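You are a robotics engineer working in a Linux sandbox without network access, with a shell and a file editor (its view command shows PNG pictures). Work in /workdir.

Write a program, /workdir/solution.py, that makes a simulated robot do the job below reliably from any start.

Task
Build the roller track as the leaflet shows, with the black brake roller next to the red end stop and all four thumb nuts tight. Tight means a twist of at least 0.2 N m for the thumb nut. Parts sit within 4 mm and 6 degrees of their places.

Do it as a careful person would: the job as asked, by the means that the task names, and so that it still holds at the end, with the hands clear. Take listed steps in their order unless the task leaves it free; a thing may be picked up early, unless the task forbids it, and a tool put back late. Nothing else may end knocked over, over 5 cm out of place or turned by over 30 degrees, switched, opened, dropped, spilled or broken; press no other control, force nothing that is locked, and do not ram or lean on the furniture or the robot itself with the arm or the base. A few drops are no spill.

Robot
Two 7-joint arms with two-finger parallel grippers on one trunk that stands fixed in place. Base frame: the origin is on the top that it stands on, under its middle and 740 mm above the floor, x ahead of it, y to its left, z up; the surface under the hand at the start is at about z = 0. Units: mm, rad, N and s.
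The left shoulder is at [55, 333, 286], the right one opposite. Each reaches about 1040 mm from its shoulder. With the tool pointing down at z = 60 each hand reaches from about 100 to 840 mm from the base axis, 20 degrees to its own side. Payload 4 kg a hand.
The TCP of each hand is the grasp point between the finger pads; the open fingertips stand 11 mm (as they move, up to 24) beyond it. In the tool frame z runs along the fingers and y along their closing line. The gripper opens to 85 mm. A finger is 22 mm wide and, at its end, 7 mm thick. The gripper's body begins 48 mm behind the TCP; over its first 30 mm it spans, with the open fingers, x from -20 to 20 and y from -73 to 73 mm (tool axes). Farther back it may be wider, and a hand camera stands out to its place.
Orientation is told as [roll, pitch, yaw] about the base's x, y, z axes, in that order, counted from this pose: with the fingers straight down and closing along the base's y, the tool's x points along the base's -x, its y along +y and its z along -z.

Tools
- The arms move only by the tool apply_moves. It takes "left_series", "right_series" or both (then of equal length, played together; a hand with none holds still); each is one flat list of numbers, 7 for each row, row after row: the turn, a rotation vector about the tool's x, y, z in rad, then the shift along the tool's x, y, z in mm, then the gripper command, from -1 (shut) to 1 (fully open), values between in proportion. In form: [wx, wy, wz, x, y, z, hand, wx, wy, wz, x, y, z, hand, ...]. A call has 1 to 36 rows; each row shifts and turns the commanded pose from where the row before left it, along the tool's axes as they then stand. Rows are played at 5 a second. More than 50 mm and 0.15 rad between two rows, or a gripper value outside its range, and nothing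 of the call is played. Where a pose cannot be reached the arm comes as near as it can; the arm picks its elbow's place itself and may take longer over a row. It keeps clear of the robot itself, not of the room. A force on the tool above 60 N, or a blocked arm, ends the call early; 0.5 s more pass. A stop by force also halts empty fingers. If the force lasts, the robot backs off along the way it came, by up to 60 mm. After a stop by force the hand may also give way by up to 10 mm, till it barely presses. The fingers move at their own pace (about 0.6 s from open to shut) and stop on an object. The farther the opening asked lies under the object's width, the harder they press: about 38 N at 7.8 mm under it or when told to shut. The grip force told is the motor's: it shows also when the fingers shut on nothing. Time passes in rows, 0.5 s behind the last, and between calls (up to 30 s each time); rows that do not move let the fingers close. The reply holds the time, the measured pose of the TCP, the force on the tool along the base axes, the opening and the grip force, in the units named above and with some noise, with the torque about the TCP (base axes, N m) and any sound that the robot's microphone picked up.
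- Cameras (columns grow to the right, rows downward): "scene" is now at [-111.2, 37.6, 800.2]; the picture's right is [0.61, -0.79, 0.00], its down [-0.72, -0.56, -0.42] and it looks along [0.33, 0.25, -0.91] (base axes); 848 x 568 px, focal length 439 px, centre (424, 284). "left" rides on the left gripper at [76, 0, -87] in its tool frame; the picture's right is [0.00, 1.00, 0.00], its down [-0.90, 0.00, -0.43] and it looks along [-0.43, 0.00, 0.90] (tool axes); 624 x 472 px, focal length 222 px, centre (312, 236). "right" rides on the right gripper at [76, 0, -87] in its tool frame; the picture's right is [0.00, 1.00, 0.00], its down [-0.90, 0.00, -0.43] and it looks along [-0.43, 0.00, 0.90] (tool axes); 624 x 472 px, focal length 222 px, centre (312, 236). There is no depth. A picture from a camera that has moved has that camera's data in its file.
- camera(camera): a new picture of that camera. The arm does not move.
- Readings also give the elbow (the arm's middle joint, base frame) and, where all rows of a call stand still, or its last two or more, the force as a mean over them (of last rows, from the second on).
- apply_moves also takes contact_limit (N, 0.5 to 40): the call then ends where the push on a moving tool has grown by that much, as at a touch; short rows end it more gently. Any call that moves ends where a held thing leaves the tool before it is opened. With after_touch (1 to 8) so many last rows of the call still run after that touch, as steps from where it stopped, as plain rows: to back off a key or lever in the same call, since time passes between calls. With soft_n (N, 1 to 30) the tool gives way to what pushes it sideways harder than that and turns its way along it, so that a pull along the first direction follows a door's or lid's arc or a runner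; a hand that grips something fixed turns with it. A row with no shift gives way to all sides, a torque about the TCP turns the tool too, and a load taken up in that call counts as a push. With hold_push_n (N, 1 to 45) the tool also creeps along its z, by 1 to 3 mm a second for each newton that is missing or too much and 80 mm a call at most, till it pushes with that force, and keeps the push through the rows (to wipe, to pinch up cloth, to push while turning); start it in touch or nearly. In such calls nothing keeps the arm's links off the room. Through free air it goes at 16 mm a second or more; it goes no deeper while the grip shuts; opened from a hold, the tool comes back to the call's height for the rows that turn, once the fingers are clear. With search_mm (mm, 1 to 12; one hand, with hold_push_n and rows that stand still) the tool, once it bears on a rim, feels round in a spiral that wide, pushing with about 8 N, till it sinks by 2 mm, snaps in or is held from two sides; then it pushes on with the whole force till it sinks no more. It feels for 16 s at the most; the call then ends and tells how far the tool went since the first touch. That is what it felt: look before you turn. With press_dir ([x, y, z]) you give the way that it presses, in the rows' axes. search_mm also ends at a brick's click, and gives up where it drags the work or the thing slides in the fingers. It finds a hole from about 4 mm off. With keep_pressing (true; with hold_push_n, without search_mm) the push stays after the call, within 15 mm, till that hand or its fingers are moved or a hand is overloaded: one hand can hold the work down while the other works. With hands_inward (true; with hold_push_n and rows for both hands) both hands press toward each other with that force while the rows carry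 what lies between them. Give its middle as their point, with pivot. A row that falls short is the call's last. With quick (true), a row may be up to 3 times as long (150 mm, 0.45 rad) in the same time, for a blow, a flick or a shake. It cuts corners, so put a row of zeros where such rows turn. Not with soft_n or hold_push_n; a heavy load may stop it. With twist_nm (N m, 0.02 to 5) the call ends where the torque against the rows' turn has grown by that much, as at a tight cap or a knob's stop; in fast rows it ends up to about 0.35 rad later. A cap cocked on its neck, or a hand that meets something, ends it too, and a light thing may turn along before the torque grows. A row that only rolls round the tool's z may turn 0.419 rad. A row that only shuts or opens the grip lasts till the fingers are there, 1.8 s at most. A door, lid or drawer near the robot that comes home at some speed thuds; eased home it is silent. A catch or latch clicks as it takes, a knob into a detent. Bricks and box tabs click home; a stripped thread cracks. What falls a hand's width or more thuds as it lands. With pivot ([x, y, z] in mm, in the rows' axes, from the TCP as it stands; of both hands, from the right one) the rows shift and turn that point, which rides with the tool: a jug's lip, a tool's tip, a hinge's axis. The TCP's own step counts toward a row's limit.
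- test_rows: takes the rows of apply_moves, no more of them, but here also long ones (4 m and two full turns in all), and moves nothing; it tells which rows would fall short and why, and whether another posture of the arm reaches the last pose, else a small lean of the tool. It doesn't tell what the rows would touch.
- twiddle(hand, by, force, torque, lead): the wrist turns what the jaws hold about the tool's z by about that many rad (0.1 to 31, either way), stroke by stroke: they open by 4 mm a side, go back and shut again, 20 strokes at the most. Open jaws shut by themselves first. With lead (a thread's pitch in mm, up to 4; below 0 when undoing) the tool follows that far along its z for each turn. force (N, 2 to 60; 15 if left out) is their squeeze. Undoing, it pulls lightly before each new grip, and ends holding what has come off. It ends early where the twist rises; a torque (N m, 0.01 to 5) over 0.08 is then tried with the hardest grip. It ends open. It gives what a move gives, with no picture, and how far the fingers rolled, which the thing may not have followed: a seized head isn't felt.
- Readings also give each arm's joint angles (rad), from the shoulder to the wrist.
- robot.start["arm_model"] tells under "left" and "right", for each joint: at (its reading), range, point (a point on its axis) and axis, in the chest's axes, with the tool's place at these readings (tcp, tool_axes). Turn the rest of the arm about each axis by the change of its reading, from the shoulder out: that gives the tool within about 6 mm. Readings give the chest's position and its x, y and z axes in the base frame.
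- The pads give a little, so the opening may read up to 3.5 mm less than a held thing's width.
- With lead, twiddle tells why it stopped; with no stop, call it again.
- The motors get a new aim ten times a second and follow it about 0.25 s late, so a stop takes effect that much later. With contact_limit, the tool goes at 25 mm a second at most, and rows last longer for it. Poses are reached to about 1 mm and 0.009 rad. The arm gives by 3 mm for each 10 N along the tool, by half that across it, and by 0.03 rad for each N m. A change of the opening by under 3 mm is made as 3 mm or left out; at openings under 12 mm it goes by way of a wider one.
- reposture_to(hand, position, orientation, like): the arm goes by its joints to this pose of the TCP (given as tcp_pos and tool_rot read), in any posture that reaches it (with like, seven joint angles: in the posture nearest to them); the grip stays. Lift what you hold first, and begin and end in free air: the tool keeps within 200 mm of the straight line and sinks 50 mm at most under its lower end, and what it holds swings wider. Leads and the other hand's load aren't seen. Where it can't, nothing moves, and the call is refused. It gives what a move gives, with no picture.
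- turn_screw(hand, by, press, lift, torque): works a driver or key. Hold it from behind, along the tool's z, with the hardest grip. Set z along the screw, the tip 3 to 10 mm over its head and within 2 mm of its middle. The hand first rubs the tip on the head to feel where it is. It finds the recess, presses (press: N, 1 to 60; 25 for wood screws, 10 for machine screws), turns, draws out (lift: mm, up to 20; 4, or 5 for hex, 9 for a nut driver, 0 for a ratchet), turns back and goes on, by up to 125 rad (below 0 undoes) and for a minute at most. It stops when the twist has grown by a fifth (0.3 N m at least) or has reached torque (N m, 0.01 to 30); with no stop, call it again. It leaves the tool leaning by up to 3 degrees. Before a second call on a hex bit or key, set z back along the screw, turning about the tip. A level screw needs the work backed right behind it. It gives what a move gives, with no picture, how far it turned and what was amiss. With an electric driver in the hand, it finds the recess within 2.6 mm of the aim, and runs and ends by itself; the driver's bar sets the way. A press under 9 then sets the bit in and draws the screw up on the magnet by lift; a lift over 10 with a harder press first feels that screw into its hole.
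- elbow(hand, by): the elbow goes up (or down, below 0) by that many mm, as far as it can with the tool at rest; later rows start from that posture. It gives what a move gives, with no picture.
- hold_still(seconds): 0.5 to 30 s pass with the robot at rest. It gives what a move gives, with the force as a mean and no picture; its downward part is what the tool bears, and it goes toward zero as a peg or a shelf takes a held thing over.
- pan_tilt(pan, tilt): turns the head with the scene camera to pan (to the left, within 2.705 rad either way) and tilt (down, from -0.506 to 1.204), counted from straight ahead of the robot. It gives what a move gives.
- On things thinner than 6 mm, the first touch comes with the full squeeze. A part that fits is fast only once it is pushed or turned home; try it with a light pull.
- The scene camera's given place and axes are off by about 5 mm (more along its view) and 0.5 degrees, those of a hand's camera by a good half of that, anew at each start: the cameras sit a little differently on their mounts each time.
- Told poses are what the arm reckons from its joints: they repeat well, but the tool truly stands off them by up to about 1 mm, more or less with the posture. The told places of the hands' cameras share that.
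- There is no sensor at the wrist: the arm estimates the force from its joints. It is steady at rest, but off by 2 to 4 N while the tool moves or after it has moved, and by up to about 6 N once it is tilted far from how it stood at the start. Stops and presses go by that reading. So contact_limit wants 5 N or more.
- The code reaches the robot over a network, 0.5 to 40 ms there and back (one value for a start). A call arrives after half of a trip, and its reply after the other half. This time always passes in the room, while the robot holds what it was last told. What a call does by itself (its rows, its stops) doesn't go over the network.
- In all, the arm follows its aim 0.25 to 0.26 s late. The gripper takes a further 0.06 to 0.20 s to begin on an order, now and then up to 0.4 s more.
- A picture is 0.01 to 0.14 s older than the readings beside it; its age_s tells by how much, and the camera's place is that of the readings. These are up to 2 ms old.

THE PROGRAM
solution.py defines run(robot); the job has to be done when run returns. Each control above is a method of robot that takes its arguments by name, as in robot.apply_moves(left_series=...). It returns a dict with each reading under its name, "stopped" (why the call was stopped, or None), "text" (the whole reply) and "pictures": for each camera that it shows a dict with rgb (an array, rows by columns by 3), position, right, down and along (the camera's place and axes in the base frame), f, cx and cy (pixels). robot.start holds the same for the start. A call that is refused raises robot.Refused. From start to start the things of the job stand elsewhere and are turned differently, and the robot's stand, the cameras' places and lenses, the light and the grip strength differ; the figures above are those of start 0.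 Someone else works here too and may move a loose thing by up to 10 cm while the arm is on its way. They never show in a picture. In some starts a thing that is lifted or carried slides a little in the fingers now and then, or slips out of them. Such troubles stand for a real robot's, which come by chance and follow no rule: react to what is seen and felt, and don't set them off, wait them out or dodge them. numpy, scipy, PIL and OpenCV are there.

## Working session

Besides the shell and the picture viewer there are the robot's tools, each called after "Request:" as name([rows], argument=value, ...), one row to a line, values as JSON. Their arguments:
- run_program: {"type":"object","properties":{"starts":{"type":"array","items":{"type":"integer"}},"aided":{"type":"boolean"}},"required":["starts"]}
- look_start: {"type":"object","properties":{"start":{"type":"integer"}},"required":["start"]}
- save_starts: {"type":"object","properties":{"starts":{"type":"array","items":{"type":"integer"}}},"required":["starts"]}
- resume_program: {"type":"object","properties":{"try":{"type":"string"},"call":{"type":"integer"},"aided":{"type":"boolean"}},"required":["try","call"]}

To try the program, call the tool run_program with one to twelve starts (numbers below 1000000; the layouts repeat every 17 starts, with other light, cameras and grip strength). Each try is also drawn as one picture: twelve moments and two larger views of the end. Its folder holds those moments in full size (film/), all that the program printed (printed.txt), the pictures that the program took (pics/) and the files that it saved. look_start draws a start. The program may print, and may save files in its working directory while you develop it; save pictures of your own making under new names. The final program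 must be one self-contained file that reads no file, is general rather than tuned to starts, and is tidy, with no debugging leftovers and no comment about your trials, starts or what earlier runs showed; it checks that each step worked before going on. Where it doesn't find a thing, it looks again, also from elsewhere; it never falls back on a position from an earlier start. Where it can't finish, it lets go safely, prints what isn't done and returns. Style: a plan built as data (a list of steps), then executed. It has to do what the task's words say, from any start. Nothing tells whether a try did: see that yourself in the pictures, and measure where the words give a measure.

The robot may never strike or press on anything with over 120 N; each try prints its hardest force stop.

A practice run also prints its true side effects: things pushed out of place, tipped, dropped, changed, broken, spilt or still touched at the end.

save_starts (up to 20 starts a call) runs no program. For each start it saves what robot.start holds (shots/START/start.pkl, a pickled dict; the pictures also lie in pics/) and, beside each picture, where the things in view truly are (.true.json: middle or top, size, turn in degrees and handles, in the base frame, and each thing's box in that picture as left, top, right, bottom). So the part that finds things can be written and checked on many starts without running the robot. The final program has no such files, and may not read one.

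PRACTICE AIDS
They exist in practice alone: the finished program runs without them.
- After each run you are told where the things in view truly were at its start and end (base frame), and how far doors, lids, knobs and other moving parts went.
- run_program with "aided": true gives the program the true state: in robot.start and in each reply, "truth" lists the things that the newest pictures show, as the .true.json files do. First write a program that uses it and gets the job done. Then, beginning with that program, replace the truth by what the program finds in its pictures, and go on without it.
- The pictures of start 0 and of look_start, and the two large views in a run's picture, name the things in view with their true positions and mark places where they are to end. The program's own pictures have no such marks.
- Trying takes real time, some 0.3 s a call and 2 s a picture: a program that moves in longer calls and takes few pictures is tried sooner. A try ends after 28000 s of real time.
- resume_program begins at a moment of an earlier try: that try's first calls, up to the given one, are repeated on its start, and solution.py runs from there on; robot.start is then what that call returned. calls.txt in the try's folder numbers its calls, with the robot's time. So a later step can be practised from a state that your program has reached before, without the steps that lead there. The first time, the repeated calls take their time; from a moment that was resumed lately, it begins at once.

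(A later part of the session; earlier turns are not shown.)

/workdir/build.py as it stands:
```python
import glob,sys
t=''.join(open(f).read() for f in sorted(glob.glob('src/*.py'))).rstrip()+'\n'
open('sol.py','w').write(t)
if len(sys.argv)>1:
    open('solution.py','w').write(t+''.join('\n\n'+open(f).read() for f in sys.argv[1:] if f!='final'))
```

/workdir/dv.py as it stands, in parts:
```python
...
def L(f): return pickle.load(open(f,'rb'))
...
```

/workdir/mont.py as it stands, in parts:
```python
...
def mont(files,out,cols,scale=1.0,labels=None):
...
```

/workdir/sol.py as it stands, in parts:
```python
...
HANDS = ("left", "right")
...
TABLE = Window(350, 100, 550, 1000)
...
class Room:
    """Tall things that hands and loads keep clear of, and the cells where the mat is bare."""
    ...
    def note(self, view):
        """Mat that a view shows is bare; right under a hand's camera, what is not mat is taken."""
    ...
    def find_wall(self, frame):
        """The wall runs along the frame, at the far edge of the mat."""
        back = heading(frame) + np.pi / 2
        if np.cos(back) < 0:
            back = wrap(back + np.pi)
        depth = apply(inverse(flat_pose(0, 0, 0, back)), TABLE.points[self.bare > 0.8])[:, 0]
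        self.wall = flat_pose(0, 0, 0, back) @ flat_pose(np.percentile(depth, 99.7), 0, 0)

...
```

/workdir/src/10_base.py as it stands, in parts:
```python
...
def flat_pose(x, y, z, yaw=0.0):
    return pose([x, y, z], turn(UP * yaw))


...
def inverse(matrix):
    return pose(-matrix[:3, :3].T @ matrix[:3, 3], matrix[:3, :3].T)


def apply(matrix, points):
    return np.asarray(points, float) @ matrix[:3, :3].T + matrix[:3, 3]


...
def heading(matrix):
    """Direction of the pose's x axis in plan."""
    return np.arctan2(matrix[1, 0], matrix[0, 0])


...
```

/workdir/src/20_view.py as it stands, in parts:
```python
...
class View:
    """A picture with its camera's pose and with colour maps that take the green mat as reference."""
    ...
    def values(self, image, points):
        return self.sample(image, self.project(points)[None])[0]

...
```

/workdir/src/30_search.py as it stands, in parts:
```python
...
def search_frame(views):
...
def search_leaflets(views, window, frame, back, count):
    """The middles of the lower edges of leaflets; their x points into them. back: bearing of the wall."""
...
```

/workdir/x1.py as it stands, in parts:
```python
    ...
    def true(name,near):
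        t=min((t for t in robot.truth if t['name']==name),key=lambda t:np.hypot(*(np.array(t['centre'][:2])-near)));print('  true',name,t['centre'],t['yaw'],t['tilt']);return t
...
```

```bash
cd /workdir && cat src/10_base.py src/15_shapes.py src/20_view.py
```

```text
"""Build the roller track: rollers, brake roller, end stop, guide rails and thumb nuts.

The frame is found in the pictures and serves to calibrate each hand's camera. Each part is then
measured where it lies, again in the fingers, and once more in its place. Units: mm, rad, N.
"""
from dataclasses import dataclass
from functools import cached_property
from itertools import product

import cv2
import numpy as np
from scipy.spatial.transform import Rotation

HANDS = ("left", "right")
UP = np.array([0.0, 0.0, 1.0])
TOOL_DOWN = np.diag([-1.0, 1.0, -1.0])


class Trouble(Exception):
    """A step did not work out."""


# ---------------------------------------------------------------- poses

def turn(vector):
    return cv2.Rodrigues(np.asarray(vector, float))[0]


def turn_vector(matrix):
    return Rotation.from_matrix(matrix).as_rotvec()


def wrap(angle):
    return (angle + np.pi) % (2 * np.pi) - np.pi


def pose(position, rotation=np.eye(3)):
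    matrix = np.eye(4)
    matrix[:3, :3], matrix[:3, 3] = rotation, position
    return matrix


def flat_pose(x, y, z, yaw=0.0):
    return pose([x, y, z], turn(UP * yaw))


def tool_pose(x, y, z, yaw, lean=0.0):
    """Fingers down. The camera's side is opposite to yaw; lean swings it over the fingers."""
    return pose([x, y, z], turn(UP * yaw) @ turn([0, lean, 0]) @ TOOL_DOWN)


def inverse(matrix):
    return pose(-matrix[:3, :3].T @ matrix[:3, 3], matrix[:3, :3].T)


def apply(matrix, points):
    return np.asarray(points, float) @ matrix[:3, :3].T + matrix[:3, 3]


def nudge(step):
    """The pose of a shift and a turn, given as six numbers."""
    return pose(step[:3], turn(step[3:6]))


def raised(matrix, by):
    return pose(UP * by) @ matrix


def heading(matrix):
    """Direction of the pose's x axis in plan."""
    return np.arctan2(matrix[1, 0], matrix[0, 0])


def tool_yaw(matrix):
    return np.arctan2(-matrix[0, 1], matrix[1, 1])


def apart(a, b):
    """Distance of two poses in plan."""
    return np.hypot(*(a[:2, 3] - b[:2, 3]))


# ---------------------------------------------------------------- the kit (mm)

def box(x0, x1, y0, y1, z0, z1):
    return np.array([[x, y, z] for x in (x0, x1) for y in (y0, y1) for z in (z0, z1)], float)


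def rod(radius, start, end, axis):
    """Corners of a cylinder along the x (0) or z (2) axis."""
    angles = np.linspace(0, 2 * np.pi, 32, endpoint=False)
    rim = radius * np.stack([np.cos(angles), np.sin(angles)], 1)
    return np.vstack([np.insert(rim, axis, at, 1) for at in (start, end)])


def grid(xs, ys, zs):
    return np.array([[x, y, z] for x in xs for y in ys for z in zs], float)


# The frame's x runs toward the end stop; its origin is on the table.
BAR_Y, BAR_TOP, BAR_END = 69.0, 40.0, 169.5
SLOTS = (-125.0, -75.0, -25.0, 25.0, 75.0, 115.0)
STUD_X, STUD_TOP = 152.0, 62.0
TEETH = list(zip([-BAR_END] + [x + 5.2 for x in SLOTS], [x - 5.2 for x in SLOTS] + [BAR_END]))
FRAME_TOPS = [box(x0, x1, y - 10, y + 10, BAR_TOP, BAR_TOP)[::2]
              for x0, x1 in TEETH for y in (-BAR_Y, BAR_Y)]


FRAME_MODEL = [("metal", FRAME_TOPS, [])]
STUD_MODEL = [("not_yellow", [rod(3.0, 53, STUD_TOP - 0.5, 2)], [])]


@dataclass(frozen=True, eq=False)
class Part:
    """A kind of part. Its origin is its middle, and its x runs along it."""
    name: str
    colour: str
    solids: list
    half: tuple          # half length, width and height of its coloured body
    levels: tuple        # heights of its middle where it may lie
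    held_width: float
    opening: float       # of the fingers on their way to it
    tip_level: float     # of the fingertips when they hold it
    offsets: tuple       # of the grip along it, toward the hand's camera
    round_: bool = False

    def model(self, eye):
        """(colour, solids, solids that hide them) for a camera at eye, in the part's axes."""
        if self is NUT:
            return [(self.colour, self.solids, []), ("brass", [rod(5.5, 8, 8, 2)], [])]
        if self.round_ and abs(eye[0]) > self.half[0] + 2:
            face = [rod(14, *[np.copysign(self.half[0], eye[0])] * 2, 0)]
            return [(self.colour, self.solids, face), ("not_" + self.colour, face, [])]
        return [(self.colour, self.solids, [])]

    @cached_property
    def spheres(self):
        """Rows of x, y, z and radius that cover it."""
        length = np.abs(np.vstack(self.solids)[:, 0]).max() + (8 if self.round_ else -8)
        return np.array([[x, 0, 0, max(self.half[1:])] for x in np.linspace(-length, length, int(length / 12) + 2)])


ROLLER = Part("track roller", "blue", [rod(14, -53, 53, 0)], (53, 14, 14), (22, 14), 28, 33.5, -8, (0,), True)
BRAKE = Part("brake roller", "black", ROLLER.solids, ROLLER.half, ROLLER.levels, 28, 36, -8, (0,), True)
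STOP = Part("end stop", "red", [box(-55.3, 55.3, -8, 8, -26, 24.7), box(-72, 72, -4, 4, -14, -1.3)],
            (55, 8, 26), (26,), 16, 30, 3, (0,))
RAIL = Part("guide rail", "yellow", [box(-165.3, 165.3, -10.4, 10.4, -16, -8.2), box(-107.6, 107.6, -5.5, 5.5, -9, 15.5)],
            (165, 10, 16), (16,), 12, 24, -4, (30, 55, 78))
NUT = Part("thumb nut", "nut", [rod(13.3, -6, 8, 2)], (13, 13, 8), (8,), 26, 38, -4, (0,))

# The hand camera in the tool's axes, as it is meant to be mounted.
MOUNT = pose([76.2, 0, -86.5], turn([0, -0.4448, 0]) @ turn([0, 0, np.pi / 2]))


def finger_tip(width):
    """How far the fingertips stand beyond the TCP."""
    return np.sqrt(57.5 ** 2 - (width / 2 - 5.7) ** 2) - 33


def gripper_solids(width):
    half, tip = width / 2, finger_tip(width)
    solids = [box(-38, 38, -22, 22, -80, -66), box(-30, 30, -38, 38, -80, -64)]
    for side in (-1, 1):
        def link(x, y0, y1, z0, z1):
            return box(-x, x, side * y0, side * y1, z0, z1)
        solids += [link(11.5, half - 0.5, half + 8, tip - 38, tip + 0.5),
                   np.vstack([link(14, half, half + 12, tip - 34, tip - 30),
                              link(14, half, half + 32, tip - 57, tip - 46)]),
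                   np.vstack([link(20, half, half + 14, tip - 46, tip - 39), link(20, 6, 22, -78, -76)]),
                   np.vstack([link(14, half + 10, half + 32, tip - 57, tip - 46), link(14, 25, 69, -88, -66)])]
    return solids


def hand_spheres(width):
    """Rows of x, y, z and radius that cover the gripper, its camera and the wrist."""
    half, tip = width / 2, finger_tip(width)
    rows = [[0, 0, -z, 47] for z in range(100, 320, 40)] + [[80, 0, -97, 28], [48, 0, -112, 30]]
    for side in (-1, 1):
        rows += [[0, side * (half + 4), tip - 9, 12], [0, side * (half + 4), tip - 28, 12],
                 [0, side * (half + 15), tip - 51, 19], [0, side * 46, -76, 23], [45, side * 18, -165, 34]]
    return np.array(rows, float)


# ---------------------------------------------------------------- pictures

def ramp(value, low, high):
    return np.clip((value - low) / (high - low), 0, 1)


class View:
    """A picture with its camera's pose and with colour maps that take the green mat as reference."""

    def __init__(self, picture, tcp=None, width=None, mount=MOUNT):
        """A hand's picture comes with the TCP's position, the opening and the camera's true mount."""
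        axes = Rotation.from_matrix(np.stack([picture[name] for name in ("right", "down", "along")], 1))
        self.camera, self.tool, self.width = pose(picture["position"], axes.as_matrix()), None, width
        if tcp is not None:
            self.tool = pose(tcp, axes.as_matrix() @ MOUNT[:3, :3].T)
            self.camera = self.tool @ mount
        self.focal = picture["f"]
        self.centre = np.array([picture["cx"], picture["cy"]]) - 0.5
        self.rgb = np.asarray(picture["rgb"], np.float32)
        self.shape = self.rgb.shape[:2]

    def project(self, points, camera=None):
        local = apply(inverse(self.camera if camera is None else camera), points)
        return self.centre + self.focal * local[..., :2] / np.maximum(local[..., 2:], 1e-3)

    def on_level(self, pixels, z):
        plane = (np.asarray(pixels, float) - self.centre) / self.focal
        ray = np.concatenate([plane, np.ones_like(plane[..., :1])], -1) @ self.camera[:3, :3].T
        return self.camera[:3, 3] + ray * (z - self.camera[2, 3]) / np.minimum(ray[..., 2:], -1e-3)

    @staticmethod
    def sample(image, pixels):
        """Bilinear values at an array (rows, columns, 2) of pixels; zero outside the picture."""
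        pixels = np.clip(pixels, -9, 9999).astype(np.float32)
        return cv2.remap(image, pixels[..., 0], pixels[..., 1], cv2.INTER_LINEAR)

    def values(self, image, points):
        return self.sample(image, self.project(points)[None])[0]

    @cached_property
    def smooth(self):
        return cv2.GaussianBlur(self.rgb, (0, 0), 0.7)

    @cached_property
    def tones(self):
        """Logarithmic redness, blueness and brightness; all three are zero on the mat."""
        log = np.log(self.smooth + 4)
        tones = np.stack([log[..., 0] - log[..., 1], log[..., 2] - log[..., 1], log[..., 1]], -1)
        few = tones[::3, ::3].reshape(-1, 3)
        mat = np.array([-0.29, -0.12, 4.7])
        for spread in ([0.13, 0.13, 1.0], [0.06, 0.06, 0.8], [0.05, 0.05, 0.7]):
            near = (np.abs(few - mat) < spread).all(1)
            if near.sum() > 200:
                mat = np.median(few[near], 0)
        return np.moveaxis(tones - mat.astype(np.float32), -1, 0)

    @cached_property
    def free(self):
        """One where the gripper does not hide the scene."""
        free = np.ones(self.shape, np.float32)
        if self.tool is not None:
            for solid in gripper_solids(self.width):
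                hull = cv2.convexHull(self.project(apply(self.tool, solid)).astype(np.float32))
                cv2.fillConvexPoly(free, np.round(hull).astype(np.int32), 0)
        return free

    @cached_property
    def mat(self):
        red, blue, light = self.tones
        return ramp(np.hypot(red, blue), 0.19, 0.11) * ramp(light, -1.6, -1.2)

    @cached_property
    def neutral(self):
        red, blue, _ = self.tones
        return ramp(np.hypot(red - 0.24, blue - 0.16), 0.21, 0.12)

    @cached_property
    def metal(self):
        return self.neutral * ramp(self.tones[2], -0.7, -0.4)

    @cached_property
    def black(self):
        return self.neutral * ramp(self.tones[2], -0.15, -0.5)

    @cached_property
    def yellow(self):
        red, blue, _ = self.tones
        return ramp(blue, -0.2, -0.5) * ramp(red, 0.85, 0.65) * ramp(red, 0.1, 0.25)

    @cached_property
    def red(self):
        return ramp(self.tones[0], 0.6, 0.9)

    @cached_property
    def blue(self):
        return ramp(self.tones[1], 0.33, 0.5) * ramp(self.tones[0], 0.3, 0.15)

    @cached_property
    def nut(self):
        return self.neutral * ramp(self.tones[2], 0.5, 0.1)

    @cached_property
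    def brass(self):
        return ramp(self.tones[1], 0.02, -0.2) * ramp(self.tones[0], 0.15, 0.3)

    def colour(self, name):
        return 1 - getattr(self, name[4:]) if name.startswith("not_") else getattr(self, name)
```

```bash
cd /workdir && cat src/30_search.py src/40_fit.py
```

```text
# ---------------------------------------------------------------- coarse search in plan

class Window:
    """A rectangle of the table, cut into cells; rows are x and columns y."""

    def __init__(self, x, y, half_x, half_y, cell=4.0):
        self.cell = cell
        self.xs, self.ys = np.arange(x - half_x, x + half_x, cell), np.arange(y - half_y, y + half_y, cell)
        self.points = grid(self.xs, self.ys, [0]).reshape(len(self.xs), len(self.ys), 3)

    def show(self, view, image, z):
        """The image as seen from above on the level z."""
        return view.sample(image * view.free, view.project(self.points + UP * z))

    def values(self, cells, points):
        index = np.round((points[..., :2] - self.points[0, 0, :2]) / self.cell).astype(int)
        return cells[np.clip(index[..., 0], 0, len(self.xs) - 1), np.clip(index[..., 1], 0, len(self.ys) - 1)]

    def inside(self, placed, half_x, half_y):
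        local = np.abs(apply(inverse(placed), self.points))
        return (local[..., 0] < half_x) & (local[..., 1] < half_y)

    def pale(self, views, z):
        """One where the views show something pale, minus one where they show the mat."""
        seen = sum(self.show(view, np.ones(view.shape, np.float32), z) for view in views)
        return sum(self.show(view, view.metal - view.mat, z) for view in views) / np.maximum(seen, 1)

    def best_places(self, cells, pattern, yaws, count=1, spacing=30.0):
        """Slide and turn a pattern, a list of (points, weight), over a map. Returns (score, pose) pairs."""
        reach = int(max(np.hypot(*points[:, :2].T).max() for points, _ in pattern) / self.cell) + 2
        best = np.full(cells.shape, -9.0, np.float32)
        best_yaw = np.zeros_like(best)
        for yaw in yaws:
            kernel = np.zeros((2 * reach + 1,) * 2, np.float32)
            for points, weight in pattern:
                index = np.round(apply(flat_pose(0, 0, 0, yaw), points)[:, :2] / self.cell).astype(int) + reach
                np.add.at(kernel, tuple(index.T), weight / len(points))
            score = cv2.filter2D(cells, -1, kernel, borderType=cv2.BORDER_CONSTANT)
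            best_yaw[score > best] = yaw
            best = np.maximum(best, score)
        places = []
        for _ in range(count):
            i, j = np.unravel_index(best.argmax(), best.shape)
            places.append((float(best[i, j]), flat_pose(self.xs[i], self.ys[j], 0, float(best_yaw[i, j]))))
            best[self.inside(places[-1][1], *np.broadcast_to(spacing, 2))] = -9
        return places


TABLE = Window(350, 100, 550, 1000)


def search_frame(views):
    along = np.arange(-165, 166, 3)
    bars = grid(along, (-75, -69, -63, 63, 69, 75), [0])
    beside = np.vstack([grid(along, (-96, -90, 90, 96), [0]), grid(along[14:-14], (-44, -38, 38, 44), [0]),
                        grid((-190, -184, 184, 190), np.arange(-78, 79, 3), [0])])
    pattern = [(bars, 0.5), (beside, -0.5)]
    return TABLE.best_places(TABLE.pale(views, BAR_TOP), pattern, np.radians(np.arange(0, 180, 2)))[0]


def search_leaflets(views, window, frame, back, count):
    """The middles of the lower edges of leaflets; their x points into them. back: bearing of the wall."""
    along = np.arange(-205, 206, 4)
    pattern = [(grid((4, 10, 16, 30), along, [0]), 0.4), (grid((-16, -10, -4), along, [0]), -0.4),
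               (grid((4, 10), (-202, -196, -190, 190, 196, 202), [0]), 0.1),
               (grid((0, 6), (-232, -226, -220, 220, 226, 232), [0]), -0.1)]
    pale = window.pale(views, 0) * ~window.inside(frame, 180, 88)
    return window.best_places(pale, pattern, back + np.radians(np.arange(-30, 31, 2)), count, (400, 300))


def search_part(views, window, part, allowed, count):
    """Likely places of a part as (score, pose), the best first. allowed: the cells where it may lie."""
    level = part.levels[0]
    colour = sum(window.show(view, view.colour(part.colour), level) for view in views)
    known = colour + sum(window.show(view, view.mat, level) for view in views)
    cells = np.where(allowed, colour / np.maximum(known, 0.8), 0).astype(np.float32)
    length, width, _ = part.half
    if part is NUT:
        def ring(*radii):
            return np.vstack([rod(radius, 0, 0, 2) for radius in radii])
        pattern, yaws = [(ring(7, 9, 11), 1.0), (ring(20, 24), -1.0)], [0.0]
    else:
        along, across = np.arange(-length + 4, length - 3, 2.0), np.linspace(-0.6, 0.6, 5) * width
        ends = np.array([-16, -11, 11, 16]) + np.array([-1, -1, 1, 1]) * (length if part is not STOP else 62)
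        pattern = [(grid(along, across, [0]), 1.0), (grid(ends, across, [0]), -0.4),
                   (grid(along, (-20, 20) if part.round_ else (-26, -22, 22, 26), [0]), -0.6)]
        yaws = np.arange(0, np.pi, min(0.1, 6 / length))
    places = window.best_places(cells, pattern, yaws, count, (length + 10, width + 10))
    return [(score, raised(place, level)) for score, place in places if score > 0.3]


# ---------------------------------------------------------------- fitting outlines

def hulls_of(view, solids, placed, camera=None):
    """For each convex solid in front of the camera: its outline's corners in the model and in pixels."""
    to_camera = inverse(view.camera if camera is None else camera) @ placed
    for solid in solids:
        if apply(to_camera, solid)[:, 2].min() > 15:
            pixels = view.project(apply(placed, solid), camera)
            order = cv2.convexHull(pixels.astype(np.float32), returnPoints=False)[:, 0]
            yield solid[order], pixels[order]


def silhouette(view, things, grow=0):
    """Mask of (solids, pose) pairs."""
    mask = np.zeros(view.shape, np.float32)
    for solids, placed in things:
        for _, pixels in hulls_of(view, solids, placed):
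            cv2.fillConvexPoly(mask, np.round(np.clip(pixels, -9999, 9999) * 8).astype(np.int32), 1, shift=3)
    return cv2.dilate(mask, np.ones((2 * grow + 1,) * 2, np.uint8)) if grow else mask


def outline(view, solids, placed, clear, spacing=3.0):
    """Points along the visible outline of a model, with their outward normals in the picture."""
    hulls = list(hulls_of(view, solids, placed))
    points, normals, owners = [np.zeros((0, 3))], [np.zeros((0, 2))], [np.zeros(0, int)]
    for index, (corners, pixels) in enumerate(hulls):
        sides = np.roll(pixels, -1, 0) - pixels
        lengths = np.hypot(*sides.T) + 1e-9
        marks = np.concatenate([[0], np.cumsum(lengths)])
        at = np.arange(spacing / 2, marks[-1], max(spacing, marks[-1] / 600))
        side = np.searchsorted(marks, at) - 1
        share = ((at - marks[side]) / lengths[side])[:, None]
        points.append(corners[side] * (1 - share) + np.roll(corners, -1, 0)[side] * share)
        normals.append(sides[side, ::-1] * [1, -1] / lengths[side, None])
        owners.append(np.full(len(at), index))
    points, normals, owners = map(np.concatenate, (points, normals, owners))
    if not len(points):
        return points, normals
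    at = view.project(apply(placed, points))
    keep = view.sample(clear, at[None])[0] > 0.99
    keep &= (at > 4).all(1) & (at < np.array(view.shape[::-1]) - 5).all(1)
    for index, (_, pixels) in enumerate(hulls):
        sides = np.roll(pixels, -1, 0) - pixels
        outward = sides[:, ::-1] * [1, -1] / (np.hypot(*sides.T)[:, None] + 1e-9)
        covered = ((at + normals) @ outward.T - (pixels * outward).sum(1)).max(1) < 0
        keep &= ~covered | (owners == index)
    return points[keep], normals[keep]


class Edges:
    """Where the outline of a model was met in one picture."""

    def __init__(self, view, solids, placed, colour, reach, hidden=None, alone=True):
        clear = view.free if hidden is None else view.free * (1 - hidden)
        clear = cv2.erode(clear, np.ones((5, 5), np.uint8))
        points, normals = outline(view, solids, placed, clear)
        self.view, self.expected = view, len(points)
        self.points, self.normals, self.targets = points, normals, normals
        if not len(points):
            return
        steps = np.arange(-reach - 2.5, reach + 2.6, 0.5)
        pixels = view.project(apply(placed, points))
        lines = pixels[:, None] + steps[None, :, None] * normals[:, None]
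        tint = view.sample(view.smooth, lines)
        slope = np.linalg.norm(tint[:, 6:-4] - tint[:, 4:-6], axis=2)
        member, shown = view.sample(colour, lines), view.sample(clear, lines)
        inside, outside = member[:, 1:-9], member[:, 9:-1]
        score = np.sqrt(slope) * inside * (1 - outside * (1.0 if alone else 0.6)) * shown[:, 5:-5]
        score *= 1 - 0.4 * (steps[5:-5] / reach) ** 2
        rows, best = np.arange(len(points)), score.argmax(1)
        good = score[rows, best] > 0.9
        last = slope.shape[1] - 2
        for _ in range(2):
            best = np.clip(best, 1, last)
            best = best + np.stack([slope[rows, best + k] for k in (-1, 0, 1)]).argmax(0) - 1
        best = np.clip(best, 1, last)
        left, middle, right = (slope[rows, best + k] for k in (-1, 0, 1))
        fine = np.clip(0.5 * (left - right) / np.minimum(left - 2 * middle + right, -1e-6), -1, 1)
        found = pixels + (steps[5:-5][best] + 0.5 * fine)[:, None] * normals
        self.points, self.normals, self.targets = points[good], normals[good], found[good]

    def misfit(self, placed, camera=None):
        return ((self.view.project(apply(placed, self.points), camera) - self.targets) * self.normals).sum(1)

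    def hits(self, placed, camera=None):
        return int((np.abs(self.misfit(placed, camera)) < 1.0).sum())


def solve(misfit, spread, start, scale):
    """Robust least squares for parameters that are expected within spread of zero."""
    x = np.array(start, float) / spread
    for _ in range(5):
        residual = misfit(x * spread)
        slopes = np.stack([misfit((x + 1e-3 * unit) * spread) - residual for unit in np.eye(len(x))], 1) / 1e-3
        weight = 1 / (1 + (residual / scale) ** 2) ** 1.5
        x -= np.linalg.solve((slopes.T * weight) @ slopes + np.eye(len(x)), slopes.T @ (weight * residual) + x)
    return x * spread


def fit(view, model, guess, spread, reaches=(8, 5, 3, 2), hidden=()):
    """Refine a pose. spread: six expected errors in the model's axes; hidden: (solids, pose) in the way.

    Returns the pose, and the share of its visible outline that the picture bears out."""
    spread = np.maximum(spread, 1e-5)
    covered = silhouette(view, hidden, 1)
    step, edges = np.zeros(6), []
    for reach in reaches:
        placed = guess @ nudge(step)
        edges = [Edges(view, solids, placed, view.colour(colour), reach,
                       np.maximum(covered, silhouette(view, [(before, placed)])), colour != "metal")
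                 for colour, solids, before in model]
        step = solve(lambda x: np.concatenate([e.misfit(guess @ nudge(x)) for e in edges]), spread, step, reach / 3)
    placed = guess @ nudge(step)
    return placed, sum(e.hits(placed) for e in edges) / (8 + sum(e.expected for e in edges))


def fit_part(view, part, guess, spread, reaches=(8, 5, 3, 2), hidden=()):
    return fit(view, part.model(apply(inverse(guess), view.camera[:3, 3])), guess, spread, reaches, hidden)


def stop_end_votes(views, frame):
    """Above zero if the narrow last tooth is at the frame's +x end."""
    votes = 0.0
    for view in views:
        slope = np.hypot(*[np.linalg.norm(np.gradient(view.smooth, axis=k), axis=2) for k in (0, 1)])
        for x, sign in ((109.8, 1), (-130.2, 1), (-109.8, -1), (130.2, -1)):
            for y in (-BAR_Y, BAR_Y):
                points = apply(frame, grid(x + np.arange(-1.5, 1.6, 0.5), y + np.arange(-6, 7, 2), [BAR_TOP]))
                if view.values(view.free, points).min() > 0.9:
                    votes += sign * (np.log(2 + view.values(slope, points).reshape(7, 7).mean(1).max()) - 2)
    return votes


def calibrate(views, frame):
    """Find the error of a hand camera's mount together with the frame's pose, from views of the frame."""
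    spread = np.array([4, 4, 7, 0.006, 0.006, 0.006, 20, 20, 0.3, 1e-4, 1e-4, 0.1]
                      + [0.1, 0.1, 0.1, 3e-4, 3e-4, 3e-4] * len(views))
    start = [view.camera for view in views]
    x, edges = np.zeros(len(spread)), []

    def cameras(x):
        return [camera @ nudge(x[:6]) @ nudge(x[12 + 6 * i:18 + 6 * i]) for i, camera in enumerate(start)]

    def misfit(x):
        placed = frame @ nudge(x[6:12])
        return np.concatenate([e.misfit(placed, camera) for e, camera in zip(edges, cameras(x))])

    for reach in (10, 8, 5, 3, 2, 2):
        edges = [Edges(view, FRAME_TOPS, frame @ nudge(x[6:12]), view.metal, reach, alone=False) for view in views]
        x = solve(misfit, spread, x, reach / 3)
        for view, camera in zip(views, cameras(x)):
            view.camera = camera
    share = (np.abs(misfit(x)) < 1).sum() / max(1, sum(e.expected for e in edges))
    for view, camera in zip(views, start):
        view.camera = camera
    return nudge(x[:6]), frame @ nudge(x[6:12]), share
```

```bash
cd /workdir && cat src/45_room.py src/50_arm.py && cat dev.py x1.py dv.py
```

```text
# ---------------------------------------------------------------- what stands in the way

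class Room:
    """Tall things that hands and loads keep clear of, and the cells where the mat is bare."""

    def __init__(self, shoulders):
        self.posts = np.array([[*shoulder[:2], 52.0] for shoulder in shoulders] + [[10.0, 0.0, 55.0]])
        self.leaflets = []
        self.wall = None
        self.bare = np.zeros(TABLE.points.shape[:2], np.float32)

    def note(self, view):
        """Mat that a view shows is bare; right under a hand's camera, what is not mat is taken."""
        mat = TABLE.show(view, view.mat, 0)
        if view.tool is not None:
            eye = view.camera[:3, 3]
            below = np.linalg.norm(TABLE.points[..., :2] - eye[:2], axis=2) < 0.75 * eye[2]
            self.bare[below & (TABLE.show(view, np.ones(view.shape, np.float32), 0) > 0.99)] = 0
        self.bare = np.maximum(self.bare, mat)

    def find_wall(self, frame):
        """The wall runs along the frame, at the far edge of the mat."""
        back = heading(frame) + np.pi / 2
        if np.cos(back) < 0:
            back = wrap(back + np.pi)
        depth = apply(inverse(flat_pose(0, 0, 0, back)), TABLE.points[self.bare > 0.8])[:, 0]
        self.wall = flat_pose(0, 0, 0, back) @ flat_pose(np.percentile(depth, 99.7), 0, 0)

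    def distance(self, points):
        gaps = [-apply(inverse(self.wall), points)[..., 0]]
        gaps += [np.hypot(points[..., 0] - x, points[..., 1] - y) - radius for x, y, radius in self.posts]
        for leaflet in self.leaflets:
            x, y, z = np.moveaxis(apply(inverse(leaflet), points), -1, 0)
            section = np.maximum(0.342 * z + 0.94 * (np.abs(x - 96) - 96), z - 265)
            beside = np.abs(y) - 210
            gaps.append(np.where((section > 0) & (beside > 0), np.hypot(section, beside), np.maximum(section, beside)))
        return np.min(gaps, 0)

    def clearance(self, tools, spheres):
        """For each tool pose, the least gap between the spheres that ride on it and anything tall."""
        tools = np.asarray(tools)
        centres = spheres[:, :3] @ np.swapaxes(tools[:, :3, :3], 1, 2) + tools[:, None, :3, 3]
        return (self.distance(centres) - spheres[:, 3]).min(1)

    def taken(self, points):
        """Share of the points under which the mat is not bare."""
        return float(np.mean(TABLE.values(self.bare, points) < 0.4))


# ---------------------------------------------------------------- arms

def between(a, b, step=40.0, angle=0.13):
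    """Poses along the straight way from a to b, without a."""
    spin = turn_vector(a[:3, :3].T @ b[:3, :3])
    shift = b[:3, 3] - a[:3, 3]
    count = int(max(1, np.ceil(np.linalg.norm(shift) / step), np.ceil(np.linalg.norm(spin) / angle)))
    return [pose(a[:3, 3] + shift * k / count, a[:3, :3] @ turn(spin * k / count)) for k in range(1, count + 1)]


class Arm:
    """One arm: its commanded pose, its readings and its camera."""

    def __init__(self, robot, name, readings):
        self.robot, self.name, self.readings = robot, name, readings
        self.side = 1 if name == "left" else -1
        axis = np.array(robot.start["arm_model"][name]["point"][0][:2] + [0.0])
        self.shoulder = axis + robot.start["chest position"]
        self.aim, self.opening, self.mount = self.tool, 85.0, MOUNT

    def reading(self, key):
        return self.readings[f"{self.name}_{key}"]

    @property
    def tool(self):
        return pose(self.reading("tcp_pos"), Rotation.from_euler("xyz", self.reading("tool_rot")).as_matrix() @ TOOL_DOWN)

    @property
    def width(self):
        return self.reading("width")

    def series(self, poses, start):
        rows = []
        for goal in poses:
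            step = inverse(start) @ goal
            rows += [*turn_vector(step[:3, :3]), *step[:3, 3], float(np.clip(self.opening / 42.5 - 1, -1, 1))]
            start = goal
        return {f"{self.name}_series": [float(value) for value in rows]}

    def call(self, control, **arguments):
        """Use a control that leaves the hand at a pose of its own choosing."""
        self.readings.update(getattr(self.robot, control)(**arguments))
        self.aim = self.tool
        return self.readings["stopped"]

    def play(self, poses, **options):
        """Pass through the poses, one a row. Returns why the arm stopped early, if it did."""
        for first in range(0, len(poses), 36):
            part = poses[first:first + 36]
            stopped = self.call("apply_moves", **self.series(part, self.aim), **options)
            if stopped:
                return stopped
            error = inverse(part[-1]) @ self.aim
            error = np.concatenate([error[:3, 3], turn_vector(error[:3, :3])])
            if np.linalg.norm(error[:3]) < 2.5 and np.linalg.norm(error[3:]) < 0.02 and "hold_push_n" not in options:
                self.aim = part[-1]
        return None

    def line(self, goal, step=40.0, **options):
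        return self.play(between(self.aim, goal, step), **options)

    def grip(self, opening):
        self.opening = opening
        return self.play([self.aim])

    def settle(self, goal):
        """Come to a pose in free air as exactly as the joints allow: they only answer to steps of some size."""
        for _ in range(4):
            error = inverse(self.tool) @ goal
            if np.linalg.norm(error[:2, 3]) < 0.5 and abs(error[2, 3]) < 1 \
                    and np.linalg.norm(turn_vector(error[:3, :3])) < 0.004:
                break
            target = self.aim @ error
            self.play(between(self.aim, target @ nudge([0, 0, -3, 0.02, 0.02, 0.03])) + [target] * 2)

    def look(self):
        picture = self.robot.camera(camera=self.name)["pictures"][self.name]
        return View(picture, self.reading("tcp_pos"), self.width, self.mount)

    # Around its shoulder the hand is placed by radius, bearing, height, yaw from the bearing, and two tilts.
    def polar(self, tool):
        x, y = tool[:2, 3] - self.shoulder[:2]
        bearing, yaw = wrap(np.arctan2(y, x)), tool_yaw(tool)
        tilt = turn_vector(turn(-UP * yaw) @ tool[:3, :3] @ TOOL_DOWN)
        return np.array([np.hypot(x, y), bearing, tool[2, 3], (yaw - bearing) % (2 * np.pi), *tilt[:2]])

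    def polar_now(self):
        place = self.polar(self.aim)
        by_wrist = np.pi - self.side * self.reading("joint angles")[6]
        place[3] = by_wrist + wrap(place[3] - by_wrist)
        return place

    def from_polar(self, place):
        radius, bearing, z, spin, roll, pitch = place
        x, y = self.shoulder[:2] + radius * np.array([np.cos(bearing), np.sin(bearing)])
        return pose([x, y, z], turn(UP * (bearing + spin)) @ turn([roll, pitch, 0]) @ TOOL_DOWN)

    def sweep(self, places, step=38.0, angle=0.125):
        """Poses along a way through polar places, without the first."""
        poses = []
        for a, b in zip(places, places[1:]):
            change = b - a
            length = np.linalg.norm([change[0], change[1] * max(a[0], b[0]), change[2]])
            count = int(max(1, np.ceil(length / step), np.ceil(np.linalg.norm([change[1] + change[3], *change[4:]]) / angle)))
            poses += [self.from_polar(a + change * k / count) for k in range(1, count + 1)]
        return poses


import pickle as _pk
class Rec:
    def __init__(s,robot):
        s._r=robot;s.start=robot.start;s.Refused=robot.Refused;s.n=0;s.last={};s.truth=robot.start.get('truth')
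    def __getattr__(s,name):
        def f(**k):
            r=getattr(s._r,name)(**k);s.n+=1
            if r.get('truth'): s.truth=r['truth']
            if name=='camera':
                d=dict(r['pictures'][k['camera']]);d['st']=dict(s.last);d['truth']=r.get('truth');d['cam']=k['camera']
                d.pop('rgb');_pk.dump(d,open(f'c{s.n:04d}.pkl','wb'))
            elif name!='test_rows':
                s.last={a:b for a,b in r.items() if a not in('pictures','truth')}
                extra=[l for l in r['text'].split('\n') if not l.startswith(('time_s','left_','right_','chest','head','left joints','right joints'))]
                if extra: print(f'   [{s.n} {name} t={r.get("time_s")}]',' | '.join(extra))
            return r
        return f
np.set_printoptions(precision=2,suppress=True,linewidth=200)
def p6(T): return np.r_[T[:3,3],1000*turn_vector(T[:3,:3])].round(1)
def run(robot):
    robot=Rec(robot);rd=dict(robot.start);A={h:Arm(robot,h,rd) for h in HANDS};Lf,Rt=A['left'],A['right']
    def go(a,T):
        s=a.play(a.sweep([a.polar_now(),a.polar(T)])+[T]);print(robot.n,'go',a.name,p6(inverse(T)@a.tool),s)
    def true(name,near):
        t=min((t for t in robot.truth if t['name']==name),key=lambda t:np.hypot(*(np.array(t['centre'][:2])-near)));print('  true',name,t['centre'],t['yaw'],t['tilt']);return t
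    go(Rt,tool_pose(150,-720,380,-2))
    F=flat_pose(252,26,0,-np.pi/2)
    for a in (Lf,):
        V=[]
        for yaw in (0.6,2.,3.5,4.6):
            go(a,tool_pose(255+30*np.cos(yaw),25+30*np.sin(yaw),150,yaw,.2));V.append(a.look())
        c,F,sh=calibrate(V,F);a.mount=MOUNT@c;print(p6(c),p6(F),sh)
    def down(a,T,lim=12):
        s=a.line(T,step=5,contact_limit=lim);print(robot.n,'down',p6(inverse(T)@a.tool),s,a.reading('contact_force'))
    def pickplace(a,G,P,w,name,pre=65,up=85,off=(0,0)):
        a.opening=85;go(a,raised(G,pre));a.look();a.grip(w);a.settle(raised(G,30));down(a,G);a.grip(0);print('grip',a.width,a.reading('finger_force'))
        a.line(raised(G,up),20);a.look();true(name,G[:2,3]);print(a.width,a.reading('contact_force'))
        go(a,raised(P,up-(P[2,3]-G[2,3])+10));a.line(raised(P,30));a.settle(raised(P,30));a.look();true(name,P[:2,3])
        down(a,raised(P,-2))
    def release(a,w,name):
        a.grip(w);a.line(raised(a.aim,80));a.grip(85);a.look();t=true(name,a.aim[:2,3]);print('  in frame',apply(inverse(F),t['centre']))
    fy=heading(F)
    for (x,y),u,off in (((324,253),-125,0),((317,295),-75,1.5),((296,423),-25,-2.5)):
        G=tool_pose(x,y,38,np.radians(9)+np.pi);p=apply(F,[u+off,0,46]);P=tool_pose(*p,fy-np.pi/2)
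        pickplace(Lf,G,P,35,'track roller');release(Lf,36,'track roller')
    go(Lf,tool_pose(300,-130,200,1.0))
    go(Lf,tool_pose(380,-230,90,-1.57,-.5));Lf.look()
    go(Lf,tool_pose(380,-230,200,-1.57,0))
    go(Lf,tool_pose(150,720,380,2))
    a=Rt;V=[]
    for yaw in (0.,-1.3,-2.6,-4):
        go(a,tool_pose(255+30*np.cos(yaw),25+30*np.sin(yaw),150,yaw,.2));V.append(a.look())
    c,F,sh=calibrate(V,F);a.mount=MOUNT@c;print(p6(c),p6(F),sh);fy=heading(F)
    G=tool_pose(410,-323,54,np.radians(-1)+np.pi);p=apply(F,[115,0,54]);P=tool_pose(*p,fy-np.pi/2)
    pickplace(a,G,P,30,'end stop',up=100);release(a,30,'end stop')
    G=tool_pose(351+45,-252-1.6,37,np.radians(-2)+np.pi);p=apply(F,[-45,69,77]);P=tool_pose(*p,fy)
    pickplace(a,G,P,24,'guide rail',up=100);release(a,24,'guide rail')
    G=tool_pose(330,-345,130,np.pi);go(a,G)
    _pk.dump((F,Lf.mount,Rt.mount),open('state.pkl','wb'))
    go(a,tool_pose(150,-720,380,-2))
    a=Lf;go(a,tool_pose(300,0,200,1));G=tool_pose(265,-345,27,0);p=apply(F,[-152,69,62+27]);P=tool_pose(*p,np.pi/2)
    pickplace(a,G,P,42,'thumb nut',up=100)
    a.look();true('thumb nut',P[:2,3])
    a.call('apply_moves',**a.series([a.aim]*3,a.aim),hold_push_n=8,search_mm=4);print(robot.n,p6(a.tool),a.reading('contact_force'))
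    a.look();true('thumb nut',P[:2,3])
    for i in range(4):
        s=a.call('twiddle',hand='left',by=25,lead=1.0,torque=0.35);print(robot.n,p6(a.tool),s,a.width,a.reading('torque'));a.look();true('thumb nut',P[:2,3])
        if s: break
    a.opening=40;release(a,40,'thumb nut')
from sol import *
import pickle,json,time,glob
from mont import mont
np.set_printoptions(precision=2,suppress=True,linewidth=200)
def L(f): return pickle.load(open(f,'rb'))
def LV(f,h,mount=MOUNT):
    c=L(f);return View(c,c['st'][h+'_tcp_pos'],c['st'][h+'_width'],mount)
def draw(v,things,box=None,s=2,grip=False,pts=()):
    im=cv2.resize(np.ascontiguousarray(v.rgb[...,::-1]).astype(np.uint8),None,fx=s,fy=s,interpolation=cv2.INTER_CUBIC)
    for solids,P in things:
        p,n=outline(v,solids,P,v.free,2.5)
        if len(p):
            for q in v.project(apply(P,p)): cv2.circle(im,tuple(np.round((q+.5)*s-.5).astype(int)),0 if s<4 else 1,(255,0,255),-1)
    for q in pts: cv2.circle(im,tuple(np.round((np.array(q)+.5)*s-.5).astype(int)),1,(0,255,255),-1)
    if grip:
        c,_=cv2.findContours(cv2.resize(v.free,None,fx=s,fy=s,interpolation=0).astype(np.uint8),cv2.RETR_LIST,cv2.CHAIN_APPROX_NONE);cv2.drawContours(im,c,-1,(0,0,255),1)
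    if box: im=im[box[1]*s:box[3]*s,box[0]*s:box[2]*s]
    return im
def p6(T): return np.r_[T[:3,3],1000*turn_vector(T[:3,:3])]
import os
def pics(run):
    run=glob.glob(f'runs/{run:03d}_*')[0] if isinstance(run,int) else run
    ks=sorted(glob.glob(run+'/c[0-9]*.pkl'));ps=sorted((p for p in glob.glob(run+'/pics/*.png') if not os.path.basename(p).startswith('000_')),key=lambda p:int(os.path.basename(p).split('_')[0]))
    return {int(os.path.basename(k)[1:5]):(k,p) for k,p in zip(ks,ps)}
def RV(run,n,mounts=None):
    k,p=pics(run)[n];c=L(k);c['rgb']=cv2.imread(p)[...,::-1];h=c['cam']
    if h=='scene': v=View(c)
    else: v=View(c,c['st'][h+'_tcp_pos'],c['st'][h+'_width'],mounts[h] if mounts else c.get('mount',MOUNT))
    v.c=c;return v
```

View /workdir/start0/pics/000_scene.png

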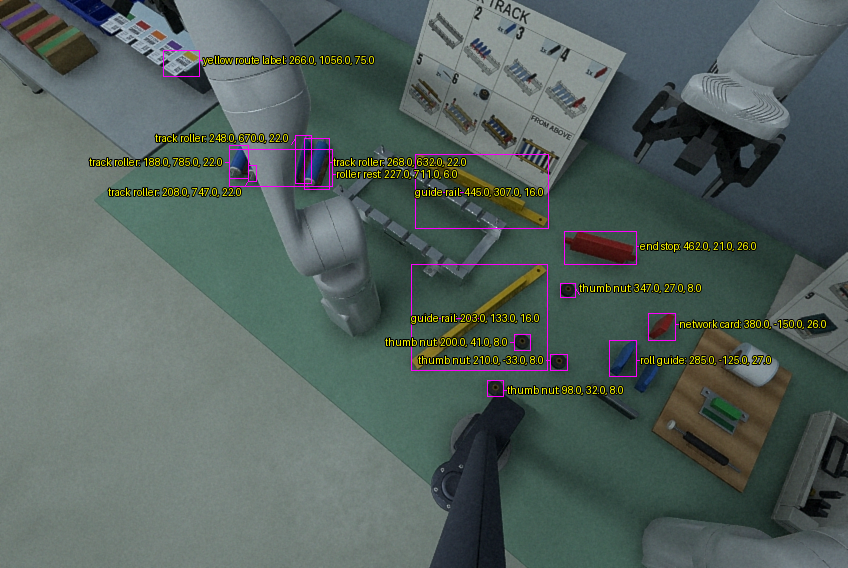

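```bash
cd /workdir && ls runs/* | head -80; cat mont.py; cat t5.py; python3 - <<'E'
import json,glob
d=json.load(open(glob.glob('shots/0/pics/*scene*.true.json')[0]))
print(json.dumps(d)[:2500])
E
```

```text
runs/002_start13:
calls.txt
film
film.png
leaf0.pkl
leaf0.png
pics
printed.txt
solution.py

runs/003_start13:
calls.txt
film
film.png
fr0.pkl
fr0.png
fr1.pkl
fr1.png
fr2.pkl
fr2.png
fr3.pkl
fr3.png
fr4.pkl
fr4.png
fr5.pkl
fr5.png
fr6.pkl
fr6.png
leaf0.pkl
leaf0.png
leaf1.pkl
leaf1.png
leaf2.pkl
leaf2.png
leaf3.pkl
leaf3.png
leaf4.pkl
leaf4.png
nu0.pkl
nu0.png
nu1.pkl
nu1.png
pics
printed.txt
ro0.pkl
ro0.png
solution.py
st0.pkl
st0.png
st1.pkl
st1.png

runs/004_start13:
pics

runs/005_start13:
cal0.pkl
cal0.png
cal1.pkl
cal1.png
cal2.pkl
cal2.png
cal3.pkl
cal3.png
cal4.pkl
cal4.png
cal5.pkl
cal5.png
calls.txt
film
film.png
pics
printed.txt
solution.py
w10.pkl
w10.png
w16.pkl
w16.png
w28.pkl
w28.png
import sys,cv2,numpy as np
def mont(files,out,cols,scale=1.0,labels=None):
    ims=[]
    for i,f in enumerate(files):
        im=cv2.imread(f) if isinstance(f,str) else f.copy()
        if scale!=1: im=cv2.resize(im,None,fx=scale,fy=scale,interpolation=cv2.INTER_AREA if scale<1 else cv2.INTER_CUBIC)
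        l=labels[i] if labels else (f[-28:] if isinstance(f,str) else str(i))
        cv2.putText(im,l,(4,16),0,0.5,(0,255,255),1)
        ims.append(im)
    h=max(i.shape[0] for i in ims);w=max(i.shape[1] for i in ims)
    rows=(len(ims)+cols-1)//cols
    M=np.zeros((h*rows,w*cols,3),np.uint8)
    for k,im in enumerate(ims):
        M[k//cols*h:k//cols*h+im.shape[0],k%cols*w:k%cols*w+im.shape[1]]=im
    cv2.imwrite(out,M)
if __name__=='__main__':
    mont(sys.argv[4:],sys.argv[1],int(sys.argv[2]),float(sys.argv[3]))
from dv import *
for s in range(17):
    st=L(f'shots/{s}/start.pkl');t=time.time()
    V=[View(st['pictures']['scene'])]+[View(st['pictures'][h],st[h+'_tcp_pos'],85) for h in HANDS]
    sc,f=search_frame(V);R=Room([np.array([60,330]),np.array([60,-330])])
    for v in V:R.note(v)
    R.find_wall(f);ls=search_leaflets(V,TABLE,f,heading(R.wall),4)
    print(s,f'{sc:.2f} wall',round(-apply(inverse(R.wall),f[:3,3])[0]),[(round(a,2),*apply(inverse(f),l[:3,3])[:2].round().astype(int).tolist()) for a,l in ls],end=' ')
    R.leaflets=[l for a,l in ls if a>.6]
    tr=[x for c in('scene','left','right') for x in json.load(open(f'shots/{s}/pics/000_{c}.true.json'))['things']]
    ok=(R.distance(TABLE.points)>0)&~TABLE.inside(f,175,100)&(cv2.blur(R.bare,(41,41))>.25)
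    for p in (ROLLER,BRAKE,STOP,RAIL,NUT):
        T={tuple(x['centre'][:2]) for x in tr if x['name']==p.name};o=[]
        for a,P in search_part(V,TABLE,p,ok,8):
            d=min(np.hypot(*(P[:2,3]-x)) for x in T);o.append(f'{a*100:.0f}'+('' if d<12 else f'~{d:.0f}' if d<45 else 'x'))
        print('|',p.name[:2],len(T),' '.join(o),end=' ')
    print(f'{time.time()-t:.0f}s')
{"time_s": 0.0, "things": [{"name": "track roller", "centre": [188.0, 785.0, 22.0], "size": [28.0, 28.0, 144.0], "yaw": 118.0, "tilt": 90, "foot_top_z": [5.0, 38.0], "box": [229, 145, 248, 178]}, {"name": "track roller", "centre": [208.0, 747.0, 22.0], "size": [28.0, 28.0, 144.0], "yaw": 118.0, "tilt": 90, "foot_top_z": [5.0, 38.0], "box": [248, 165, 256, 181]}, {"name": "track roller", "centre": [248.0, 670.0, 22.0], "size": [28.0, 28.0, 144.0], "yaw": 118.0, "tilt": 90, "foot_top_z": [5.0, 38.0], "box": [295, 135, 311, 183]}, {"name": "track roller", "centre": [268.0, 632.0, 22.0], "size": [28.0, 28.0, 144.0], "yaw": 118.0, "tilt": 90, "foot_top_z": [5.0, 38.0], "box": [304, 138, 329, 189]}, {"name": "brake roller", "centre": [226.0, 713.0, 22.0], "size": [28.0, 28.0, 144.0], "yaw": 118.0, "tilt": 90, "foot_top_z": [5.0, 38.0]}, {"name": "end stop", "centre": [462.0, 21.0, 26.0], "size": [16.0, 144.0, 52.0], "yaw": -160.0, "tilt": 0, "foot_top_z": [0.0, 52.0], "box": [564, 231, 636, 264]}, {"name": "guide rail", "centre": [445.0, 307.0, 16.0], "size": [330.0, 21.0, 32.0], "yaw": 95.0, "tilt": 0, "foot_top_z": [0.0, 32.0], "box": [415, 154, 548, 228]}, {"name": "guide rail", "centre": [203.0, 133.0, 16.0], "size": [330.0, 21.0, 32.0], "yaw": -15.0, "tilt": 0, "foot_top_z": [0.0, 32.0], "box": [411, 264, 547, 370]}, {"name": "thumb nut", "centre": [210.0, -33.0, 8.0], "size": [27.0, 27.0, 16.0], "yaw":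 0.0, "tilt": 0, "foot_top_z": [0.0, 16.0], "box": [550, 354, 567, 370]}, {"name": "thumb nut", "centre": [98.0, 32.0, 8.0], "size": [27.0, 27.0, 16.0], "yaw": 36.0, "tilt": 0, "foot_top_z": [0.0, 16.0], "box": [487, 380, 503, 396]}, {"name": "thumb nut", "centre": [200.0, 41.0, 8.0], "size": [27.0, 27.0, 16.0], "yaw": -43.0, "tilt": 0, "foot_top_z": [0.0, 16.0], "box": [514, 334, 530, 350]}, {"name": "thumb nut", "centre": [347.0, 27.0, 8.0], "size": [27.0, 27.0, 16.0], "yaw": 11.0, "tilt": 0, "foot_top_z": [0.0, 16.0], "box": [560, 283, 575, 297]}, {"name": "roller rest", "centre": [227.0, 711.0, 6.0], "size": [216.0, 90.0, 12.0], "yaw": -62.0, "tilt": 0, "foot_top_z": [0.0, 12.0], "box": [229, 149, 332, 186]}, {"name": "yellow route label", "centre": [266.0, 1056.0, 75.0], "size": [46.0, 78.0, 0.0], "yaw": -90.0, "tilt": 0, "foot_top_z": [75.0, 76.0], "box": [163, 50, 199, 76]}, {"name": "network card", "centre": [380.0, -150.0, 26.0], "size": [12.0, 36.0, 52.0], "yaw": -90.0, "tilt": 0, "foot_top_z": [0.0, 52.0], "box": [648, 313, 675, 340]}, {"name": "ro
```

```bash
cd /workdir && cat > lay.py <<'E'
from dv import *
out=[];LAY={}
for s in range(17):
    st=L(f'shots/{s}/start.pkl')
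    V=[View(st['pictures']['scene'])]+[View(st['pictures'][h],st[h+'_tcp_pos'],85) for h in HANDS]
    sc,f=search_frame(V);R=Room([np.array([60,330]),np.array([60,-330])])
    for v in V:R.note(v)
    R.find_wall(f);ls=search_leaflets(V,TABLE,f,heading(R.wall),4)
    back=heading(R.wall)
    f=flat_pose(f[0,3],f[1,3],0,back-np.pi/2)
    ls=[l for a,l in ls if a>.5 and 60<apply(inverse(f),l[:3,3])[1]<330]
    tr={(x['name'],tuple(x['centre'])):x for c in('scene','left','right') for x in json.load(open(f'shots/{s}/pics/000_{c}.true.json'))['things']}
    LAY[s]=dict(frame=f,leaflets=ls,wall=R.wall,things=list(tr.values()),start={k:v for k,v in st.items() if k!='pictures'})
    k=0.36;im=np.full((int(1000*k),int(1700*k),3),255,np.uint8)
    def px(p): p=np.asarray(p);return np.stack([(1000-p[...,1])*k,(850-p[...,0])*k],-1).round().astype(np.int32)
    def rect(P,hx,hy,c,t=-1):
        q=px(apply(P,[[hx,hy,0],[hx,-hy,0],[-hx,-hy,0],[-hx,hy,0]]))
        cv2.fillConvexPoly(im,q,c) if t<0 else cv2.polylines(im,[q],True,c,t)
    im[:]=(230,230,230)
    b=cv2.warpAffine(R.bare,np.array([[0,0,0],[0,0,0]],float),(1,1))
    for p in TABLE.points[R.bare>.5][::1]:
        q=px(p)
        if 0<=q[1]<im.shape[0] and 0<=q[0]<im.shape[1]: cv2.circle(im,tuple(q.tolist()),1,(200,240,200),-1)
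    rect(f,170,79,(90,90,90),1)
    for l in ls: rect(l@flat_pose(96,0,0),96,210,(0,0,0),1)
    rect(R.wall@flat_pose(5,0,0),5,2000,(120,60,60))
    for x,y,r in R.posts: cv2.circle(im,tuple(px([x,y]).tolist()),int(r*k),(0,0,0),1)
    for x in tr.values():
        P=flat_pose(*x['centre'],np.radians(x['yaw']));sx,sy,sz=x['size']
        c={'track roller':(255,0,0),'brake roller':(0,0,0),'end stop':(0,0,255),'guide rail':(0,180,220),'thumb nut':(0,0,0)}.get(x['name'])
        if 'roller' in x['name'] and x['tilt']>45 and 'rest' not in x['name']: sx,sy=sy,sz
        rect(P,sx/2,sy/2,c or (200,0,200),-1 if c else 1)
    for h in HANDS: cv2.drawMarker(im,tuple(px(st[h+'_tcp_pos']).tolist()),(0,128,0),0,12)
    out.append(im)
pickle.dump(LAY,open('lay.pkl','wb'))
mont(out[:9],'v/lay0.png',3,labels=[str(i) for i in range(9)]);mont(out[9:],'v/lay1.png',3,labels=[str(i) for i in range(9,17)])
E
python3 build.py && python3 lay.py
```

```text
(no output)
```

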